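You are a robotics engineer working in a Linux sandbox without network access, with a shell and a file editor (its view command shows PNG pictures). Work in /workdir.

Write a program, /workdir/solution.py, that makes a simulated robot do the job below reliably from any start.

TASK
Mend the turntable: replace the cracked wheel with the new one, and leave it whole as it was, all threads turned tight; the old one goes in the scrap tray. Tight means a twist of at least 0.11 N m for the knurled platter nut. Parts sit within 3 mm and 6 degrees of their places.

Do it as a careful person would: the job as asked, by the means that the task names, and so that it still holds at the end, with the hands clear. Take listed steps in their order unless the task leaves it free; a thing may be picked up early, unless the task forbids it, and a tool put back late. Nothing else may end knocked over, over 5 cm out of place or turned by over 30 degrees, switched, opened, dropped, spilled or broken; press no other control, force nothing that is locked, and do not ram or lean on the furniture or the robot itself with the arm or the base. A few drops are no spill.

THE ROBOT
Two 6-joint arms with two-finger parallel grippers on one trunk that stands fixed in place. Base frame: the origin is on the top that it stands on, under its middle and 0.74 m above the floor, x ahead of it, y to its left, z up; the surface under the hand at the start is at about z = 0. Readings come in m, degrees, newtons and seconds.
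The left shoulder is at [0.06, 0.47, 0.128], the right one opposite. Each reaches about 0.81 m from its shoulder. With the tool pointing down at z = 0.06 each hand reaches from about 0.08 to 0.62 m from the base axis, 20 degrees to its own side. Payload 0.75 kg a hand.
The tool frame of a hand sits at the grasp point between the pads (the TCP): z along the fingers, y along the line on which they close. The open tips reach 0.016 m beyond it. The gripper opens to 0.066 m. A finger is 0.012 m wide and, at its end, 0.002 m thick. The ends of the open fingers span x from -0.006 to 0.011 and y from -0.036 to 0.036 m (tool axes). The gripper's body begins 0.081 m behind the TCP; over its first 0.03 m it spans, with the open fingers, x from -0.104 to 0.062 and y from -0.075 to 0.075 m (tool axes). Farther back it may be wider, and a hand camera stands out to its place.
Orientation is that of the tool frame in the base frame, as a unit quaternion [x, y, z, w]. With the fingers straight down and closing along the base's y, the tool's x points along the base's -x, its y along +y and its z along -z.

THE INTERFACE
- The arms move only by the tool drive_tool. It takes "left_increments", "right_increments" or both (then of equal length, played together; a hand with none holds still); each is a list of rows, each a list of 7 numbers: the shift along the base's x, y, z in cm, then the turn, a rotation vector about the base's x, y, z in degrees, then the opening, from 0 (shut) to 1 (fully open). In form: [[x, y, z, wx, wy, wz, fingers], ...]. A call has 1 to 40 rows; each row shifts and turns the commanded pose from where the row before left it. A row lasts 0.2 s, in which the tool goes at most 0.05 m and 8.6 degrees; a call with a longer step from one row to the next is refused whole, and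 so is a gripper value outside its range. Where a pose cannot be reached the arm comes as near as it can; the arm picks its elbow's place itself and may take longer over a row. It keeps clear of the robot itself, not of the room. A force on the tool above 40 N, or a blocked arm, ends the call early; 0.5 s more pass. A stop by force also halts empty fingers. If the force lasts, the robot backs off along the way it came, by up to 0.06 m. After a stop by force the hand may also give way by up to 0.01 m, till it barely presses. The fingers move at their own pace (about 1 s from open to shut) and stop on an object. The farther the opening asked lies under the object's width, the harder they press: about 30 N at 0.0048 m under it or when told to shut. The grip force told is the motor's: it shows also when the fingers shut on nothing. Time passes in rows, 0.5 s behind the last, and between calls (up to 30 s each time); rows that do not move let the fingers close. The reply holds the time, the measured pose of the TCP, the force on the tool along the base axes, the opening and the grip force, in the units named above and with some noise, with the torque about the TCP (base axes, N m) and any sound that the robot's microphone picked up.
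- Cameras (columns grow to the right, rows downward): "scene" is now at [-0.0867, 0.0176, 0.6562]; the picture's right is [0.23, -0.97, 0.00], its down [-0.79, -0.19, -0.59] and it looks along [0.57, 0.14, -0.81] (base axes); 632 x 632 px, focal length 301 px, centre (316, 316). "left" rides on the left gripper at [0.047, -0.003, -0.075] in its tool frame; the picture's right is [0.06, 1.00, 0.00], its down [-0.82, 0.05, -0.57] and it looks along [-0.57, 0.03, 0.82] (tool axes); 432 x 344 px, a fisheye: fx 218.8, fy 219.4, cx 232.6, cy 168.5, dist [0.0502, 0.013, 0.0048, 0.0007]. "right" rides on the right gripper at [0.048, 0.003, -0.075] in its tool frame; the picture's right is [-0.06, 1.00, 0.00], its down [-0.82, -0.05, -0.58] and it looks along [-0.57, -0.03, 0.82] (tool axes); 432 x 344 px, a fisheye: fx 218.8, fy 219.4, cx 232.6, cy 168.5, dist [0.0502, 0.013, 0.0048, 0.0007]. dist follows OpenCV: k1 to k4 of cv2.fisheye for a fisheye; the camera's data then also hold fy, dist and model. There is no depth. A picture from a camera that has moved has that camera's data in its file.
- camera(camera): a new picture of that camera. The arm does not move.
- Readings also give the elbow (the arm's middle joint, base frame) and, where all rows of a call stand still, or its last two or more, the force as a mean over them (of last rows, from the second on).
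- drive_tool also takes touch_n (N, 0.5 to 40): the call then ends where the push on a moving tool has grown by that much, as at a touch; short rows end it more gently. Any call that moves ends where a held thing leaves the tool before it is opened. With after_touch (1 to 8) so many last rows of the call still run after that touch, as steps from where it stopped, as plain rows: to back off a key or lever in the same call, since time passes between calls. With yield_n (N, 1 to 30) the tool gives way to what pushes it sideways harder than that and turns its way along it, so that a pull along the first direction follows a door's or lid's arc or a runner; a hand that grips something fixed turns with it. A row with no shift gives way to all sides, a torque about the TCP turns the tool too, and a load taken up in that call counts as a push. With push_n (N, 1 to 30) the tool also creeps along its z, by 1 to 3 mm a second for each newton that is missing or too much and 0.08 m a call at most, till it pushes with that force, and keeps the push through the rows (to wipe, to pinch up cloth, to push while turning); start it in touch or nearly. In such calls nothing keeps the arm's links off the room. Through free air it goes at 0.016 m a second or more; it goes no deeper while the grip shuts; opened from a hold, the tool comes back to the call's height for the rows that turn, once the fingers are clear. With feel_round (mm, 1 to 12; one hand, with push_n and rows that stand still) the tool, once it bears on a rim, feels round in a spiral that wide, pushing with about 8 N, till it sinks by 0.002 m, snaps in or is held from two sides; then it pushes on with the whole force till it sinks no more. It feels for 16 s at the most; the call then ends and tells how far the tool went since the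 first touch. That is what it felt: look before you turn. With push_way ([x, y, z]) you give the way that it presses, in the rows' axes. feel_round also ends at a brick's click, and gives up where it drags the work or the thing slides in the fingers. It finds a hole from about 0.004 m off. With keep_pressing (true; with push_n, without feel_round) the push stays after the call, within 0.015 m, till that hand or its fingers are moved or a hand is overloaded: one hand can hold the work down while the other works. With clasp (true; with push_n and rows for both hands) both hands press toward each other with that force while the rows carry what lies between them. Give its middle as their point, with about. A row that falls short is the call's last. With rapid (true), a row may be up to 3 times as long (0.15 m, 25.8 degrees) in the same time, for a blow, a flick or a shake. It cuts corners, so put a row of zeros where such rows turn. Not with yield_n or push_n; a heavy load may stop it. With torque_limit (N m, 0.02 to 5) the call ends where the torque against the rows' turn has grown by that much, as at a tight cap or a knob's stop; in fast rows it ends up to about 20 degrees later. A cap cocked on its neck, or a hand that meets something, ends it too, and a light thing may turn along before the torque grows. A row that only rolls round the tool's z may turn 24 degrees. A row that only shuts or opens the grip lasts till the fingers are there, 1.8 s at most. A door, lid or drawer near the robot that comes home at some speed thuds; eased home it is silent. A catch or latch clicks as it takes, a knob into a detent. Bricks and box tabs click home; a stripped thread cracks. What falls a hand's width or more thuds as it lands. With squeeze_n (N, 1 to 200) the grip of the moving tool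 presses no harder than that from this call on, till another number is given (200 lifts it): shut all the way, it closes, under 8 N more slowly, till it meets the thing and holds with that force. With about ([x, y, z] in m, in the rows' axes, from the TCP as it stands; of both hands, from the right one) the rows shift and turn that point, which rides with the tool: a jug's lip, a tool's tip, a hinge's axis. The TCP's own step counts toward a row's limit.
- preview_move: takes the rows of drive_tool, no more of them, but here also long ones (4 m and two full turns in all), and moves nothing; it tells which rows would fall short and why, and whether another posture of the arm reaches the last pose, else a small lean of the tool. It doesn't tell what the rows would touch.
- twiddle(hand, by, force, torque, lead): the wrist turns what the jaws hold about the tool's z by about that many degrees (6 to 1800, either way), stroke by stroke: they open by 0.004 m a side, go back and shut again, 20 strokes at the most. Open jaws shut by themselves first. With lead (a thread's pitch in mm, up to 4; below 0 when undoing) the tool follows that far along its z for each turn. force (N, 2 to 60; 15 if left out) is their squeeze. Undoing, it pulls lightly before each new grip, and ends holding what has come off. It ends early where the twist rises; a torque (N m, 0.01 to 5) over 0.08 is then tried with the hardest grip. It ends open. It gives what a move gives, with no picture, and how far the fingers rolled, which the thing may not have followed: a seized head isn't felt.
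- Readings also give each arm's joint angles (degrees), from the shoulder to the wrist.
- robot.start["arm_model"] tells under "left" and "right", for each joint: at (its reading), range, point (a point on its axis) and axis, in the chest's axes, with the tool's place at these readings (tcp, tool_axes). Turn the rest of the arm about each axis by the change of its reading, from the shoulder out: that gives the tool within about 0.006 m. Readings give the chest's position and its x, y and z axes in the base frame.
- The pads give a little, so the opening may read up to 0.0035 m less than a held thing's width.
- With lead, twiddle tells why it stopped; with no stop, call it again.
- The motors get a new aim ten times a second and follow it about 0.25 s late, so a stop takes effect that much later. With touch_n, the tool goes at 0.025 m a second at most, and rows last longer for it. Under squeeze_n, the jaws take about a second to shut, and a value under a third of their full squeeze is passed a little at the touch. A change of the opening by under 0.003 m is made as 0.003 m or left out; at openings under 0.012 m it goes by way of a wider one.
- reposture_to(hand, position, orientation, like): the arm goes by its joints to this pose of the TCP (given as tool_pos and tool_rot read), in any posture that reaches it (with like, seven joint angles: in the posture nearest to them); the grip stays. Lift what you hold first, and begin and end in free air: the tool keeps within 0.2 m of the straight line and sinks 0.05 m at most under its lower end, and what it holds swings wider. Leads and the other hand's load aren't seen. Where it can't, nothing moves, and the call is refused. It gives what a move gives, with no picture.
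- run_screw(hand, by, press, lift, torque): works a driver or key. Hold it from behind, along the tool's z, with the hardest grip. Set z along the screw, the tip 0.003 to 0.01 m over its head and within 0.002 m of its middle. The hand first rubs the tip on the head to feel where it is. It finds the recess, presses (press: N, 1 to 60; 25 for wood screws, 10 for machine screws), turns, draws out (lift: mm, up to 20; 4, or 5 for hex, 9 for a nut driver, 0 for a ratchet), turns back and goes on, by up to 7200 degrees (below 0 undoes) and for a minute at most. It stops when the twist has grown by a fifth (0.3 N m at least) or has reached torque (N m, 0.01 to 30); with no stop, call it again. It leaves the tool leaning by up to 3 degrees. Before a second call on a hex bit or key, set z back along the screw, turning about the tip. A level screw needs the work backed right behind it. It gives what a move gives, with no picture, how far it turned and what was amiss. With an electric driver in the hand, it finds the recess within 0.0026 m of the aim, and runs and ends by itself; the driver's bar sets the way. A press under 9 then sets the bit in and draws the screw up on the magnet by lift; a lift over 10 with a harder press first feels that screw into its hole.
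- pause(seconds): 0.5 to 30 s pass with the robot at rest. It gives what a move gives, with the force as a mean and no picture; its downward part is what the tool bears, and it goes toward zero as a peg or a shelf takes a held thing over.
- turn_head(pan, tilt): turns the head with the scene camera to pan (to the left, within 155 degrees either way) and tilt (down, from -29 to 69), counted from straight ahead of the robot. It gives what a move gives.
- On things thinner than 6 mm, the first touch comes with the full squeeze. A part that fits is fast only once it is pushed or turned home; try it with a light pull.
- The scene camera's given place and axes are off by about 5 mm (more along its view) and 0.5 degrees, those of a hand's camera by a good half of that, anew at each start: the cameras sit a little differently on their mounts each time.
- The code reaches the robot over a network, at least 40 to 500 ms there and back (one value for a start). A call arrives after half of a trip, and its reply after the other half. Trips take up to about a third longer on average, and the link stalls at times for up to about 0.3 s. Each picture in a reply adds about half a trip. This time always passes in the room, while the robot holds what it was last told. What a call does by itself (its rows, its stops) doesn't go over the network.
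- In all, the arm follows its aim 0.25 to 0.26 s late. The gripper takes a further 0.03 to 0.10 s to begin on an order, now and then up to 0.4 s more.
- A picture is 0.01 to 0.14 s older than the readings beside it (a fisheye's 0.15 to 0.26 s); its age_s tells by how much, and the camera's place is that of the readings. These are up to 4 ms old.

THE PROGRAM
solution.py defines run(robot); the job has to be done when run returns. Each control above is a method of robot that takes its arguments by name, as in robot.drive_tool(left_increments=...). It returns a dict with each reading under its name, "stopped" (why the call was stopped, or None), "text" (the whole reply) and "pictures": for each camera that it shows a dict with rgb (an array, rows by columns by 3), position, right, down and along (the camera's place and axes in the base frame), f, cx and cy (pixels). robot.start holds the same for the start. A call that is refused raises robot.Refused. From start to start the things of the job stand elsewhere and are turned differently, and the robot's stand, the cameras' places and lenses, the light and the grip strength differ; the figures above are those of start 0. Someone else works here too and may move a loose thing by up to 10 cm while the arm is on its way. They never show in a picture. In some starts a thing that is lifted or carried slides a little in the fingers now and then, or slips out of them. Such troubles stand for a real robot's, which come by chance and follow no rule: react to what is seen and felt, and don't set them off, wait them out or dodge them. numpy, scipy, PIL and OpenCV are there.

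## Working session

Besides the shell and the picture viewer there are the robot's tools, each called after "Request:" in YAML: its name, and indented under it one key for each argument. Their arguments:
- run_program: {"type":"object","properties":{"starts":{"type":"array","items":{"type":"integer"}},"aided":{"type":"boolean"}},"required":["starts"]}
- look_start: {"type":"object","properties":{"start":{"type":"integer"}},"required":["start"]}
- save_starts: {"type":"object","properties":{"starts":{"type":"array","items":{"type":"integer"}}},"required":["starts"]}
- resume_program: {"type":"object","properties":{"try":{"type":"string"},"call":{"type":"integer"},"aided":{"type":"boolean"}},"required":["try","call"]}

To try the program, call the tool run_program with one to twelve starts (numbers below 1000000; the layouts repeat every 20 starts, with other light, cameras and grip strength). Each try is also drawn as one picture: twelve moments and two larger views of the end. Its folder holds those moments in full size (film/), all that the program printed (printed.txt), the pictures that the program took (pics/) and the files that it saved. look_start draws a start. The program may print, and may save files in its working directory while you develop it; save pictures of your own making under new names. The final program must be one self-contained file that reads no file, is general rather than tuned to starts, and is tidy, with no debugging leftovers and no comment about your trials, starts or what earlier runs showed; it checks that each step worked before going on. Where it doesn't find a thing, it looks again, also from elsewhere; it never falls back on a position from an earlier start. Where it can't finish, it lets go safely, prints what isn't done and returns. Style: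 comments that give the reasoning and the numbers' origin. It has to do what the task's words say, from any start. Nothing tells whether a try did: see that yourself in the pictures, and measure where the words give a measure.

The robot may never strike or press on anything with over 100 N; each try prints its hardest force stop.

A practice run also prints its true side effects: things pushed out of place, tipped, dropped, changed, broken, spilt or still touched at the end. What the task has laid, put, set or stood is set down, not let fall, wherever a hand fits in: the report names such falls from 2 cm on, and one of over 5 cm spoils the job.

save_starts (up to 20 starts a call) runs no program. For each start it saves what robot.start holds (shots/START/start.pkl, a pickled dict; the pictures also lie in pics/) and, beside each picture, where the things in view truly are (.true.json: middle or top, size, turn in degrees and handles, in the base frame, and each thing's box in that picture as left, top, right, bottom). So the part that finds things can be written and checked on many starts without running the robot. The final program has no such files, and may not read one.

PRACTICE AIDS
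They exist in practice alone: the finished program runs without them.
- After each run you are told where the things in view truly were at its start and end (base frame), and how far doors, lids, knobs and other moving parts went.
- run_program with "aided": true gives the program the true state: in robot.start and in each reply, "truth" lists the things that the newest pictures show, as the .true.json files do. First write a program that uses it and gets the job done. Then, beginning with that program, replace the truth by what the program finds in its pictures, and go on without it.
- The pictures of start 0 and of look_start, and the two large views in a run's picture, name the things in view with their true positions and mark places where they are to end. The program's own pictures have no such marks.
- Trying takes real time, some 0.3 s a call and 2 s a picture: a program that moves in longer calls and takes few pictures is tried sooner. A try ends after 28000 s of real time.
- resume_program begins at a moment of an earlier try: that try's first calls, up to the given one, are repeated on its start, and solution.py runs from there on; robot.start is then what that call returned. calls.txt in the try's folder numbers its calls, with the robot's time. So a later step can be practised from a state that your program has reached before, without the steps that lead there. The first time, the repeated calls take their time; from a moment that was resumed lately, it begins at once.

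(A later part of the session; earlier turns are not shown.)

```bash
cd /workdir && ls && wc -l src/* dev/*.py && cat src/a_head.py src/b_vision.py
```

```text
dev
pics
runs
shots
solution.py
src
start0
   80 src/a_head.py
  205 src/b_vision.py
  174 src/c_things.py
  298 src/d_arm.py
  359 src/e_job.py
   87 src/z_debug.py
   92 dev/ba.py
   59 dev/ba2.py
   48 dev/base.py
    9 dev/build.py
   30 dev/fake.py
   69 dev/fing.py
   13 dev/kin.py
   15 dev/load.py
   18 dev/mont.py
   53 dev/vis.py
 1609 total
"""Mend the turntable: change its cracked drive wheel for the new one.

The service sheet stacks the parts as wheel, yellow cap, platter, knurled nut. The left hand takes
them off and puts them back. The right hand holds the case down while the cap is pulled, and passes
the wheels to and from the places that the left cannot reach.

The arms' readings are off by millimetres and degrees, so each grasp and fit is aimed by the hand's
own camera: outlines of known size are fitted to the edges in the picture.

Lengths are in metres, angles in degrees, and a pose is a 4 x 4 matrix.
"""
from collections import namedtuple

import cv2
import numpy as np
from scipy import ndimage
from scipy.optimize import nnls
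from scipy.spatial.transform import Rotation

MM = 0.001
UP = np.array([0.0, 0.0, 1.0])


class Trouble(Exception):
    """A step did not work out."""


# ---------------------------------------------------------------------------------------- geometry

def norm(v):
    return np.linalg.norm(v, axis=-1)


def unit(v):
    return v / (norm(v)[..., None] + 1e-12)


def wrap(angle):
    return (angle + 180) % 360 - 180


def heading(v):
    return np.degrees(np.arctan2(v[1], v[0]))


def toward(angle):
    return np.array([np.cos(np.radians(angle)), np.sin(np.radians(angle)), 0.0])


def at_height(point, z):
    return np.array([point[0], point[1], z])


def turn(vector):
    return Rotation.from_rotvec(vector, degrees=True).as_matrix()


def turn_vector(matrix):
    return Rotation.from_matrix(matrix).as_rotvec(degrees=True)


def pose(position=(0, 0, 0), axes=np.eye(3)):
    matrix = np.eye(4)
    matrix[:3, :3], matrix[:3, 3] = axes, position
    return matrix


def inverse(matrix):
    return np.linalg.inv(matrix)


def place(matrix, points):
    """Points of a frame, in the frame that its pose is given in."""
    return np.asarray(points) @ matrix[:3, :3].T + matrix[:3, 3]


def pointing(yaw, pitch=0.0):
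    """Tool axes with the fingers down, then swung out by pitch toward the heading yaw."""
    return turn(yaw * UP) @ turn([0, 180 - pitch, 0])


# ------------------------------------------------------------------------------ pictures and edges

# Each camera's gains are set so that the bare table has this colour. The colour tests below hold
# for pictures balanced in that way.
TABLE_COLOUR = np.array([190.0, 167.0, 132.0])


def ratios(colour):
    """Green as the brightness, red over green, blue over green."""
    green = colour[..., 1] + 1.0
    return green, colour[..., 0] / green, colour[..., 2] / green


def is_red(colour):
    _, red, _ = ratios(colour)
    return (red > 1.4) & (colour[..., 0] > 45)


def is_pale(colour):
    green, red, blue = ratios(colour)
    return (green > 80) & (red < 1.25) & (blue > 0.66)


def is_table(colour):
    green, red, blue = ratios(colour)
    return (green > 105) & (green < 215) & (abs(red - 1.135) < 0.065) & (abs(blue - 0.785) < 0.065)


def is_dark(colour):
    return colour.max(-1) < 70


def is_dim(colour):
    """The black tyre from afar, where it blurs with the brass and the table beside it."""
    return colour[..., 1] < 108


def is_mat(colour):
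    green, red, blue = ratios(colour)
    return (green > 22) & (green < 105) & (red < 1.2) & (blue > 0.8)


def is_gold(colour):
    """Brass, or the cap's yellow."""
    green, red, blue = ratios(colour)
    return (green > 40) & (blue < 0.58) & (red > 0.95) & (red < 1.7)


def is_brown(colour):
    green, red, blue = ratios(colour)
    return (green > 25) & (green < 115) & (red > 1.22) & (red < 1.9) & (blue > 0.58)


def is_grey(colour):
    green, red, blue = ratios(colour)
    return (green > 65) & (red < 1.12) & (blue > 0.87)


def is_not(test):
    return lambda colour: ~test(colour)


def is_any(colour):
    return np.ones(colour.shape[:-1], bool)


class Picture:
    """A colour-balanced picture, with its lens and the pose of its camera."""

    def __init__(self, data, gains=1.0):
        self.rgb = (data["rgb"] * gains).astype(np.float32)
        self.focal = np.array([data["f"], data.get("fy", data["f"])])
        self.centre = np.array([data["cx"], data["cy"]])
        self.fisheye = data.get("dist")
        axes = np.array([data["right"], data["down"], data["along"]], float).T
        self.camera = pose(data["position"], Rotation.from_matrix(axes).as_matrix())
        self.clear = np.ones(self.rgb.shape[:2], np.float32)  # 0 where the fingers cover the view

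    def bulge(self, angle):
        return 1 + sum(k * angle ** (2 * i + 2) for i, k in enumerate(self.fisheye))

    def pixels(self, points, camera):
        """Where points show to a camera whose pose is given in the points' frame."""
        seen = (points - camera[:3, 3]) @ camera[:3, :3]
        if self.fisheye is None:
            return seen[..., :2] / np.maximum(seen[..., 2:], MM) * self.focal + self.centre
        angle = np.minimum(np.arctan2(norm(seen[..., :2]), seen[..., 2]), 1.6)
        return unit(seen[..., :2]) * (angle * self.bulge(angle))[..., None] * self.focal + self.centre

    def sample(self, pixels, image=None):
        image = self.rgb if image is None else image
        return cv2.remap(image, pixels.astype(np.float32), None, cv2.INTER_LINEAR)

    def from_above(self, points):
        """The colours at a grid of points of the base frame, and which of them are in view."""
        pixels = self.pixels(points, self.camera)
        return self.sample(pixels), self.sample(pixels, self.clear) > 0.99


def grid(low, high, z, step):
    x, y = np.meshgrid(np.arange(low[0], high[0], step), np.arange(low[1], high[1], step), indexing="ij")
    return np.stack([x, y, np.full_like(x, z)], -1)


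def colour_gains(picture):
    """Gains that balance a picture in which most of the work area's bright part is bare table."""
    colours, seen = picture.from_above(grid((0.1, -0.55), (0.55, 0.6), 0.0, 0.005))
    colours = colours[seen]
    bright = colours[:, 1] > 0.6 * np.percentile(colours[:, 1], 80)
    return TABLE_COLOUR / np.median(colours[bright], axis=0)


# Points on an edge, with the edge's direction, the way out of the thing, and tests for the colours
# just inside and just outside.
Outline = namedtuple("Outline", "points along outward inside outside")


def line(start, end, outward, count, inside, outside):
    points = np.linspace(start, end, count)
    along = np.tile(unit(points[-1] - points[0]), (count, 1))
    return Outline(points, along, np.tile(outward, (count, 1)), inside, outside)


def rim(centre, radius, inside, outside, eye=None, foot=None):
    """A level circle; or, with eye and foot, the outline of a cylinder that reaches down to foot.

    A cylinder shows its top's edge on the far side and its foot's edge on the near side.
    """
    angles = np.linspace(0, 2 * np.pi, int(np.clip(radius / 0.3 / MM, 36, 120)), endpoint=False)
    outward = np.stack([np.cos(angles), np.sin(angles), 0 * angles], -1)
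    points = np.asarray(centre) + radius * outward
    if foot is not None:
        points[np.sum(outward * (eye - points), axis=1) > 0, 2] = foot
    return Outline(points, np.cross(UP, outward), outward, inside, outside)


def find_edges(picture, camera, outline, reach):
    """Search up to reach pixels across an outline for the sharpest change between its colours.

    Returns the points that were found, their pixels, the edge's normals there, and how many points
    were in view.
    """
    expected = picture.pixels(outline.points, camera)
    along = unit(picture.pixels(outline.points + 0.1 * MM * outline.along, camera) - expected)
    normal = along[:, ::-1] * [1, -1]
    outward = picture.pixels(outline.points + 0.1 * MM * outline.outward, camera) - expected
    normal *= np.sign(np.sum(normal * outward, axis=1))[:, None]

    # Half-pixel steps; the colours are judged 2 pixels to either side, clear of the edge's blur.
    side = 4
    steps = np.arange(-2 * reach - side, 2 * reach + side + 1) / 2
    across = expected[:, None] + steps[None, :, None] * normal[:, None]
    colours = np.mean([picture.sample(across + k * along[:, None]) for k in (-1, 0, 1)], axis=0)
    clear = picture.sample(across, picture.clear) > 0.99
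    slope = norm(ndimage.gaussian_filter1d(colours, 1.4, axis=1, order=1))
    before, here, after = (slope[:, side + k:len(steps) - side + k] for k in (-1, 0, 1))
    score = here * ((here >= before) & (here >= after) & clear[:, :-2 * side] & clear[:, 2 * side:]
                    & outline.inside(colours[:, :-2 * side]) & outline.outside(colours[:, 2 * side:]))
    best = np.arange(len(expected)), score.argmax(axis=1)
    peak = 0.5 * (before - after)[best] / np.minimum((before - 2 * here + after)[best], -1e-6)
    pixels = expected + (steps[best[1] + side] + peak / 2)[:, None] * normal
    found = score[best] > 4  # grain stays under 2 grey levels a step
    return outline.points[found], pixels[found], normal[found], int(clear[:, len(steps) // 2].sum())


# The camera's pose in the thing's frame; how many points lie on edges; their share of those in view.
Fit = namedtuple("Fit", "camera points share")


def fit_outlines(views, camera, spread, reaches, pivot=(0, 0, 0)):
    """Shift and turn a thing until its outlines lie on the edges in one or more pictures.

    views: pairs of a picture and a function that gives the outlines for the eye's position.
    camera: the first guess of the camera's pose in the thing's frame.
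    spread: how far off that guess may be, in shifts along and turns about the axes at the pivot.
    reaches: the narrowing widths of the search, in pixels.
    """
    spread = np.asarray(spread, float)

    def moved(x):
        axes = turn(x[3:] * spread[3:])
        return pose(pivot - axes @ pivot + x[:3] * spread[:3], axes) @ camera

    def misses(x):
        guess = moved(x)
        return np.concatenate([np.sum((picture.pixels(points, guess) - pixels) * normals, axis=1)
                               for picture, points, pixels, normals in edges])

    x = np.zeros(6)
    for reach in reaches:
        edges, in_view, guess = [], 0, moved(x)
        for picture, outlines in views:
            *found, counts = zip(*(find_edges(picture, guess, o, reach) for o in outlines(guess[:3, 3])))
            edges.append((picture, *map(np.concatenate, found)))
            in_view += sum(counts)
        for scale in (reach / 2, reach / 4, reach / 6):
            miss = misses(x)
            slopes = np.stack([(misses(x + step) - miss) / 1e-3 for step in 1e-3 * np.eye(6)], -1)
            # Cauchy weights drop stray edges. Neighbours err alike, so each counts as if good to 0.6 px.
            weighted = slopes.T / (max(scale, 0.6) ** 2 * (1 + (miss / scale) ** 2))
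            x = x - np.linalg.solve(weighted @ slopes + np.eye(6), weighted @ miss + x)
    good = int(np.sum(abs(misses(x)) < 0.8))
    return Fit(moved(x), good, good / max(in_view, 1))
```

```bash
cd /workdir && cat src/c_things.py src/d_arm.py
```

```text
# -------------------------------------------------------------------------------------- the things

# The turntable's sizes are measured from close pictures of it. The case's frame has its origin on
# the table under the case's middle, and x toward the tone arm.
CASE_HALF = np.array([0.130, 0.100])
DECK_HALF = np.array([0.122, 0.0917])
DECK_Z = 0.058
TONE_ARM_X, TONE_ARM_Z = 0.090, 0.097  # where the tone arm's strip of the deck begins, and its top
SPINDLE_TIP_Z = 0.114
PULLEY = np.array([-0.0717, -0.0259, DECK_Z])
MAT_RADIUS, MAT_Z, HUB_RADIUS = 0.0815, 0.024, 0.019  # in the platter's frame
TRAY_HALF, TRAY_FLOOR_Z, TRAY_RIM_Z = np.array([0.060, 0.045]), 0.004, 0.022

# A part's frame has its origin under its middle.
# seat: its place in the case's frame.
# width: what the fingers span on it.
# tips: how far above its underside the fingertips take it.
# bands: rings of colour seen from above, as inner radius, outer radius and test.
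# outlines: its edges for a given position of the eye.
Part = namedtuple("Part", "name radius height seat width tips bands outlines")


def on_axis(z):
    return np.array([0.0, 0.0, z])


def nut_outlines(eye):
    # The chamfers pull the outline in from the knurl's 12 mm radius.
    return [rim(on_axis(0.0138), 0.0113, is_gold, is_not(is_gold), eye, 0.0)]


def cap_outlines(eye):
    return [rim(on_axis(0.0095), 0.0068, is_gold, is_not(is_gold), eye, 0.0)]


def platter_outlines(eye):
    return [rim(on_axis(MAT_Z), MAT_RADIUS, is_mat, is_pale),
            rim(on_axis(0.043), HUB_RADIUS, is_pale, is_mat, eye, MAT_Z - MM)]


def wheel_outlines(tyre, disc):
    return lambda eye: [rim(on_axis(0.008), 0.020, tyre, is_not(tyre), eye, 0.0),
                        rim(on_axis(0.008), 0.0158, disc, tyre)]


NUT = Part("nut", 0.012, 0.014, np.array([-0.026, 0.0, 0.1056]), 0.024, 0.004,
           [(0, 0.009, is_gold), (0.017, 0.022, lambda c: ~is_gold(c) & ~is_dark(c))], nut_outlines)
PLATTER = Part("platter", 0.086, 0.043, np.array([-0.026, 0.0, 0.062]), 0.038, 0.029,
               [(0.035, 0.070, is_mat), (0, 0.018, is_not(is_dark)), (0.095, 0.11, is_not(is_mat))],
               platter_outlines)
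CAP = Part("cap", 0.007, 0.010, np.array([-0.063, -0.047, 0.0695]), 0.014, 0.0025,
           [(0, 0.005, is_gold), (0.011, 0.015, is_not(is_gold))], cap_outlines)
OLD_WHEEL = Part("cracked wheel", 0.020, 0.008, np.array([-0.063, -0.047, 0.061]), 0.040, 0.002,
                 [(0.008, 0.013, is_grey), (0.0165, 0.0195, is_brown), (0.025, 0.03, is_not(is_brown))],
                 wheel_outlines(is_brown, is_grey))
NEW_WHEEL = Part("new wheel", 0.020, 0.008, OLD_WHEEL.seat, 0.040, 0.002,
                 [(0.004, 0.012, is_gold), (0.0165, 0.0195, is_dim), (0.025, 0.03, is_pale)],
                 wheel_outlines(is_dark, is_gold))


def case_outlines(with_platter):
    """The deck's edge against the red rim, and the platter or the motor's foot that it hides."""
    x, y = DECK_HALF
    deck = []
    for side in (1, -1):
        deck += [line([-0.11, side * y, DECK_Z], [0.11, side * y, DECK_Z], [0, side, 0], 45, is_pale, is_red),
                 line([side * x, -0.08, DECK_Z], [side * x, 0.08, DECK_Z], [side, 0, 0], 33, is_pale, is_red)]
    if not with_platter:
        return lambda eye: deck + [rim(PULLEY, 0.0088, is_dark, is_pale)]
    return lambda eye: deck + [o._replace(points=o.points + PLATTER.seat)
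                               for o in platter_outlines(eye - PLATTER.seat)]


# ------------------------------------------------------------------------------ finding the things

WORK_LOW, WORK_HIGH = np.array([-0.05, -0.60]), np.array([0.70, 0.75])  # a little beyond the arms' reach


def mean_under(kernel, values, seen):
    """The mean of the values in view under a kernel; it counts less if over half is out of view."""
    kernel = kernel.astype(np.float32) / kernel.sum()
    total, share = (cv2.filter2D(v.astype(np.float32), -1, kernel, borderType=cv2.BORDER_CONSTANT)
                    for v in (values * seen, seen))
    return total / np.maximum(share, 0.5)


def find_case(picture, before=None):
    """The case's pose from a picture of the scene, or None.

    The red rim looks the same turned half round: the pose before tells which end is which, or else
    the platter does.
    """
    step = 0.003
    points = grid(WORK_LOW, WORK_HIGH, DECK_Z, step)
    colours, seen = picture.from_above(points)
    redness = np.clip(ratios(colours)[1] - 1.2, 0, 0.4) * (colours[..., 0] > 45)
    patch = grid((-55 * step,) * 2, (55.5 * step,) * 2, 0.0, step)
    best, case = 0.0, None
    for yaw in range(0, 180, 3):
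        beyond = (abs(patch @ turn(yaw * UP))[..., :2] - DECK_HALF).max(-1)
        score = (mean_under((beyond > 0) & (beyond < 0.008), redness, seen)
                 - mean_under((beyond > -0.016) & (beyond < -0.004), redness, seen))
        if score.max() > best:
            best = score.max()
            case = pose(at_height(points.reshape(-1, 3)[score.argmax()], 0), turn(yaw * UP))
    if best < 0.1:  # a rim that is all in view scores about 0.3
        return None
    ends = [case, case @ pose(axes=turn(180 * UP))]
    if before is None:
        mat = rim(PLATTER.seat + on_axis(MAT_Z), 0.065, is_any, is_any).points[None]
        case = max(ends, key=lambda end: is_mat(picture.from_above(place(end, mat))[0]).sum())
    else:
        case = max(ends, key=lambda end: end[:3, 0] @ before[:3, 0])
    fit = fit_outlines([(picture, case_outlines(False))], inverse(case) @ picture.camera,
                       (0.01, 0.01, 1e-5, 0.01, 0.01, 3), (4, 2))
    return upright(picture.camera @ inverse(fit.camera)) if fit.points >= 40 else None


def upright(thing):
    return pose(at_height(thing[:3, 3], 0), turn(heading(thing[:3, 0]) * UP))


def beyond_box(points, thing, half):
    """How far points lie outside a thing's rectangular footprint; below 0 inside."""
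    over = abs(place(inverse(thing), points)[..., :2]) - half
    return norm(np.maximum(over, 0)) + np.minimum(over.max(-1), 0)


def behind_case(points, eye, case):
    """Which of the points the case hides from an eye."""
    hidden = np.zeros(points.shape[:-1], bool)
    for z in (0.0, 0.03, 0.06, 0.09):
        on_way = points + (eye - points) * np.maximum(z - points[..., 2:], 0) / (eye[2] - points[..., 2:])
        hidden |= beyond_box(on_way, case, CASE_HALF - (0.02 if z > DECK_Z + 0.01 else 0)) < 0.008
    return hidden


def find_tray(picture, case):
    """The tray's pose: a red patch of its size that is not part of the case. Or None."""
    step = 0.002
    points = grid(WORK_LOW, WORK_HIGH, TRAY_RIM_Z, step)
    colours, seen = picture.from_above(points)
    red = is_red(colours) & (ratios(colours)[1] > 1.8) & seen & ~behind_case(points, picture.camera[:3, 3], case)
    labels, count = ndimage.label(ndimage.binary_opening(red, iterations=2))
    for label in range(1, count + 1):
        patch = points[labels == label][:, :2].astype(np.float32)
        middle, sides, yaw = cv2.minAreaRect(patch)
        # The near wall shows below the rim and adds up to 2 cm.
        if len(patch) * step ** 2 > 0.005 and np.all(abs(np.sort(sides)[::-1] - 2 * TRAY_HALF - 0.005) < 0.022):
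            return pose(at_height(middle, 0), turn((yaw + 90 * (sides[1] > sides[0])) * UP))
    return None


def candidates(picture, part, z, low, high, step):
    """Places at height z where a part seems to stand, each with its score from 0.45 to 1."""
    points = grid(low, high, z + min(part.height * 0.7, MAT_Z), step)
    colours, seen = picture.from_above(points)
    size = int(np.ceil(max(outer for _, outer, _ in part.bands) / step))
    radii = norm(grid((-size,) * 2, (size + 1,) * 2, 0, 1)) * step
    score = np.min([mean_under((radii >= inner) & (radii <= outer), test(colours), seen)
                    for inner, outer, test in part.bands], axis=0)
    labels, count = ndimage.label(score > 0.45)
    patches = (labels == label for label in range(1, count + 1))
    return [(at_height(np.average(points[patch], 0, score[patch] - 0.45), z), score[patch].max())
            for patch in patches]


def fit_part(picture, part, guess, spread, reaches=(6, 4, 2, 2)):
    """A part's pose, fitted from a guess in the frame of the picture's camera pose. Or None."""
    fit = fit_outlines([(picture, part.outlines)], inverse(guess) @ picture.camera, spread, reaches,
                       on_axis(part.height / 2))
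    return picture.camera @ inverse(fit.camera) if fit.share > 0.55 and fit.points >= 14 else None


# ---------------------------------------------------------------------------------------- the arms

FULL_OPENING = 0.066
TIPS = 0.016  # how far the fingertips reach beyond the tool's point

# One finger's outline as the hand's camera sees it, in tool axes with y counted from the pad: the
# pad's edge, the tip and the back. Each has its two ends, the way out and a number of points.
FINGER_EDGES = [((-0.0040, 0.0005, 0.011), (-0.0241, 0.0060, -0.043), (0, -1, 0), 30),
                ((-0.0014, 0.0, 0.016), (0.0051, 0.0, 0.016), (0, 0, 1), 5),
                ((0.0084, 0.0037, 0.012), (0.0151, 0.0190, -0.023), (1, 0, 0), 20)]
FINGER_COVER = MM * np.array([(-32, 8, -60), (-24, 6, -43), (-3, 0, 16), (8, 0, 16), (8, 2, 16),
                              (15, 19, -23), (24, 24, -28), (26, 60, -40), (0, 90, -70)])


def on_fingers(points, width):
    """A finger's points on both fingers at an opening."""
    return [(np.asarray(points) + [0, width / 2, 0]) * [1, side, 1] for side in (1, -1)]


def finger_outlines(width):
    outlines = [line(*ends, way, count, is_dark, is_not(is_dark))
                for start, end, outward, count in FINGER_EDGES
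                for ends, way in zip(on_fingers([start, end], width), on_fingers(outward, 0))]
    return lambda eye: outlines


class Chain:
    """An arm's six joints, from the model that the robot gives."""

    JOINTS = [0, 1, 3, 4, 5, 6]  # the model's third joint is fixed

    def __init__(self, model, chest):
        self.rest = np.array(model["at"])[self.JOINTS]
        self.points = np.array(model["point"])[self.JOINTS] + chest
        self.axes = unit(np.array(model["axis"])[self.JOINTS])
        tool_axes = Rotation.from_matrix(np.transpose(model["tool_axes"])).as_matrix()
        self.tool = pose(np.array(model["tcp"]) + chest, tool_axes)

    def forward(self, angles):
        """The tool's pose, and its shift and turn for a degree of each joint."""
        links = [np.eye(4)]
        for point, spin in zip(self.points, turn(self.axes * (angles - self.rest)[:, None])):
            links.append(links[-1] @ pose(point - spin @ point, spin))
        tool = links[-1] @ self.tool
        axes = np.array([link[:3, :3] @ axis for link, axis in zip(links, self.axes)])
        levers = tool[:3, 3] - [place(link, point) for link, point in zip(links, self.points)]
        return tool, np.hstack([np.radians(np.cross(axes, levers)), axes]).T

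    def solve(self, target, angles):
        """The joint angles near the given ones that put the tool at a pose."""
        for _ in range(30):
            tool, rates = self.forward(angles)
            step = np.linalg.solve(rates, difference(target, tool))
            angles = angles + step / max(1, abs(step).max() / 15)
            if abs(step).max() < 0.02:
                return angles
        raise Trouble("a pose is out of the arm's reach")


def difference(target, tool):
    """The shift and the turn, about the base's axes, from one pose to another."""
    return np.r_[target[:3, 3] - tool[:3, 3], turn_vector(target[:3, :3] @ tool[:3, :3].T)]


class Hand:
    """One arm with its gripper and camera.

    Its joints stick, and their gears have play. Both are taken up by ending every approach with
    each joint turning the same way; a pose then repeats within a millimetre.
    """

    FRICTION = np.array([0.15, 0.65, 0.33, 0.25, 0.22, 0.1])  # how far each joint trails its aim
    STIFFNESS = np.array([2.6, 3.5, 3.5, 0.9, 0.9, 0.06])  # N m for a degree
    # The ways that shoulder, elbow and wrist turn as the tool sinks; the two joints that swing it
    # sideways work against each other.
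    INWARD = np.array([1, 1, 1, -1, -1, 1])
    LEAD = 1.8  # degrees of run-up, more than the gears' play
    STRETCH = 0.585  # shoulder to wrist, with the elbow still bent by 30 degrees
    WRIST = 0.200  # wrist to tool

    def __init__(self, robot, side):
        self.robot, self.side = robot, side
        self.chain = Chain(robot.start["arm_model"][side], np.array(robot.start["chest position"]))
        self.shoulder = self.chain.points[1]
        # True joint angles less the readings: about a degree at shoulder and elbow, more at the wrist.
        self.offsets = np.zeros(6)
        self.doubt = np.diag(np.square([0.01, 0.5, 0.5, 2.5, 2.0, 0.01]))
        self.rise = 0.0  # the error in height that the offsets left at the last look
        self.way = self.INWARD.copy()
        self.opening, self.lean = 1.0, 0.0
        self.gains = self.mount = None
        self.held = self.hold = None  # the part in the fingers, and its pose in the tool's frame
        self.read(robot.start)
        self.goal = self.angles - self.way * self.FRICTION
        self.yaw = heading(-self.tool[:3, 0])

    def read(self, reply):
        self.reply = reply
        self.width = reply[self.side + "_grip_width"]
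        self.force = np.array(reply[self.side + "_force"])
        self.torque = np.array(reply[self.side + "_torque"])
        self.as_read = pose(reply[self.side + "_tool_pos"],
                            Rotation.from_quat(reply[self.side + "_tool_rot"]).as_matrix())
        # The tool's pose is read more finely than the joint angles are.
        self.angles = self.chain.solve(self.as_read, np.array(reply[self.side + "_joint angles"])[Chain.JOINTS])

    def tool_at(self, angles):
        return pose(self.rise * UP) @ self.chain.forward(angles + self.offsets)[0]

    def angles_for(self, tool, near):
        return self.chain.solve(pose(-self.rise * UP) @ tool, near + self.offsets) - self.offsets

    @property
    def tool(self):
        """Where the tool truly is, as far as that is known."""
        return self.tool_at(self.angles)

    @property
    def position(self):
        return self.tool[:3, 3]

    def azimuth(self, position):
        return heading(position - self.shoulder)

    def lean_for(self, position):
        """How far the fingers must swing out, away from the shoulder, to reach a position."""
        out = position - self.shoulder
        for lean in np.arange(0, 60, 0.25):
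            back = self.WRIST * np.array([np.sin(np.radians(lean)), -np.cos(np.radians(lean))])
            if norm([norm(out[:2]), out[2]] - back) <= self.STRETCH:
                return lean
        return 90.0

    def stance(self, position, yaw, lean=0.0):
        swing = max(lean, self.lean_for(position)) * np.cross(toward(self.azimuth(position)), UP)
        return pose(position, turn(swing) @ pointing(yaw))

    # ---- seeing

    def calibrate(self):
        """Find the camera's true place on the hand from the outlines of the fingers."""
        views = []
        for width in (0.026, 0.046, FULL_OPENING):
            self.open(width)
            data = self.robot.camera(camera=self.side)["pictures"][self.side]
            self.gains = colour_gains(Picture(data))
            views.append((Picture(data, self.gains), finger_outlines(self.width)))
        given = inverse(self.as_read) @ views[-1][0].camera
        fit = fit_outlines(views, given, (0.003,) * 3 + (0.4,) * 3, (28, 14, 8, 4, 2, 2), given[:3, 3])
        if fit.share < 0.5:
            raise Trouble(f"the {self.side} camera does not show the fingers clearly")
        self.mount = fit.camera

    def look(self):
        picture = Picture(self.robot.camera(camera=self.side)["pictures"][self.side], self.gains)
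        picture.camera = self.tool @ self.mount
        for corners in on_fingers(FINGER_COVER, self.width):
            border = np.linspace(corners, np.roll(corners, -1, axis=0), 6, axis=1).reshape(-1, 3)
            border = [np.round(picture.pixels(border, self.mount)).astype(np.int32)]
            cv2.fillPoly(picture.clear, border, 0)
            cv2.polylines(picture.clear, border, True, 0, 3)
        return picture

    def learn(self, seen):
        """Correct the joint offsets by the tool's height and tilt as seen against a level thing.

        It is a Kalman step; gear play leaves 2 mm and 0.3 degrees that offsets cannot explain.
        """
        tool, rates = self.chain.forward(self.angles + self.offsets)
        tilt = np.degrees(np.cross(tool[:3, :3] @ seen[2, :3], UP))
        miss, rates = np.r_[seen[2, 3] - tool[2, 3], tilt[:2]], rates[2:5]
        self.doubt = self.doubt + np.diag(np.square([0, 0.03, 0.03, 0.15, 0.15, 0]))
        noise = np.diag(np.square([0.002, 0.3, 0.3]))
        gain = self.doubt @ rates.T @ np.linalg.inv(rates @ self.doubt @ rates.T + noise)
        self.offsets = self.offsets + gain @ miss
        self.doubt = self.doubt - gain @ rates @ self.doubt
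        self.rise += seen[2, 3] - self.position[2]

    # ---- moving

    def call(self, control, **arguments):
        self.read(getattr(self.robot, control)(**arguments))
        stopped = self.reply["stopped"]
        if stopped or control != "drive_tool":
            # The robot has then put its aim where the arm is.
            self.goal = self.angles - self.way * self.FRICTION
        return stopped

    def drive(self, path, still=1, touching=False, **options):
        """Run through joint angles, one row each, aiming ahead of each joint by its friction.

        In free air what the arm falls short by is sag, and is forgotten. When touching, it is the
        strain that presses, and the next move starts by taking it off.
        """
        aim = self.chain.forward(self.goal + self.way * self.FRICTION)[0]
        rows = []
        for angles in path:
            ahead = (angles - self.goal) * self.way
            self.way = np.where(ahead < -0.25, -self.way, self.way)
            self.goal = np.where((ahead > 0) | (ahead < -0.25), angles, self.goal)
            before, aim = aim, self.chain.forward(self.goal + self.way * self.FRICTION)[0]
            step = difference(aim, before)
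            count = int(max(norm(step[:3]) / 0.048, norm(step[3:]) / 8.4)) + 1
            rows += [list(step / count * [100, 100, 100, 1, 1, 1])] * count
        stopped = self.play(rows + [[0.0] * 6] * still, **options)
        if stopped:
            raise Stopped(stopped)
        if not touching:
            self.goal = self.angles

    def play(self, rows, **options):
        for first in range(0, len(rows), 40):
            batch = [[float(v) for v in row] + [self.opening] for row in rows[first:first + 40]]
            stopped = self.call("drive_tool", **{self.side + "_increments": batch}, **options)
            if stopped:
                return stopped
        return None

    def path(self, *stops, speed=0.15):
        """Joint angles along straight lines through stops of position, yaw and lean, eased at each."""
        angles, path = self.goal, []
        here = self.tool_at(angles)[:3, 3]
        roll, lean = wrap(self.yaw - self.azimuth(here)), self.lean
        for position, self.yaw, self.lean in stops:
            # The wrist's roll is counted from the arm's own heading, so it never passes its end stops.
            new_roll = wrap(self.yaw - self.azimuth(position))
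            swing = abs(new_roll - roll) + abs(self.lean - lean) + abs(wrap(self.azimuth(position) - self.azimuth(here)))
            count = int(1.5 * max(norm(position - here) / (0.2 * speed), swing / 8)) + 2
            for t in np.linspace(0, 1, count + 1)[1:]:
                t = t * t * (3 - 2 * t)
                point = here + t * (position - here)
                yaw = self.azimuth(point) + roll + t * (new_roll - roll)
                angles = self.angles_for(self.stance(point, yaw, lean + t * (self.lean - lean)), angles)
                path.append(angles)
            here, roll, lean = position, new_roll, self.lean
        return path

    def move(self, position, speed=0.15):
        self.drive(self.path((position, self.yaw, self.lean), speed=speed))

    def arrive(self, position, yaw, lean=0.0, by_way_of=(), speed=0.15):
        """Go to a pose by a run-up from about 2 cm above it, which takes up friction and play."""
        path = self.path(*by_way_of, (position + 0.02 * UP, yaw, lean), speed=speed)
        angles = self.angles_for(self.stance(position, yaw, lean), path[-1])
        # It stops a little short, so that what is left can be done without turning a joint back.
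        self.drive(path + [angles - self.INWARD * short for short in (self.LEAD + 0.4, 1.3, 0.7, 0.4)])
        self.creep(position)

    def step_toward(self, position, start):
        """The joint angles that come nearest to a position without turning any joint back."""
        wanted = self.angles_for(self.stance(position, self.yaw, self.lean), start) - start
        # A millimetre sideways counts as much as 2 mm of height, 2.5 degrees of tilt or 10 of yaw.
        rates = self.chain.forward(start)[1] * np.array([1000, 1000, 500, 0.4, 0.4, 0.1])[:, None]
        return start + self.INWARD * nnls(rates * self.INWARD, rates @ wanted)[0]

    def creep(self, position, within=0.0012, speed=0.03):
        """Make the last small or downward way to a position, by the readings."""
        for _ in range(6):
            miss = position - self.position
            if norm(miss[:2]) < within and miss[2] > -0.001:
                return
            count = int(norm(miss) / (0.2 * speed)) + 1
            self.drive(np.linspace(self.goal, self.step_toward(position, self.goal), count + 1)[1:])

    def feel(self, position, short=0.003, step=0.003):
        """Go up or down to a position in steps, till the arm falls short by so much: 5 to 10 N.

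        Returns whether something held it back.
        """
        start = self.position
        sense = np.sign(position[2] - start[2])
        for z in np.linspace(start[2], position[2], int(abs(position[2] - start[2]) / step) + 2)[1:]:
            if sense < 0:
                angles = self.step_toward(at_height(position, z), self.goal)
            else:
                angles = self.angles_for(self.stance(at_height(position, z), self.yaw, self.lean), self.goal)
            self.drive(np.linspace(self.goal, angles, 3)[1:], still=0, touching=True)
            if sense * (z - self.position[2]) > short:
                return True
        return False

    def push(self, force):
        """Add a force to what the tool presses with, each joint giving its share of the torque."""
        torques = np.degrees(self.chain.forward(self.angles)[1][:3]).T @ force
        self.drive(np.linspace(self.goal, self.goal + torques / self.STIFFNESS, 4)[1:], still=2, touching=True)

    def relax(self):
        self.drive([self.angles], still=0)

    def open(self, width):
        self.opening = float(min(width / FULL_OPENING, 1.0))
        self.play([[0.0] * 6])


class Stopped(Trouble):
    """The robot ended a move early."""
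```

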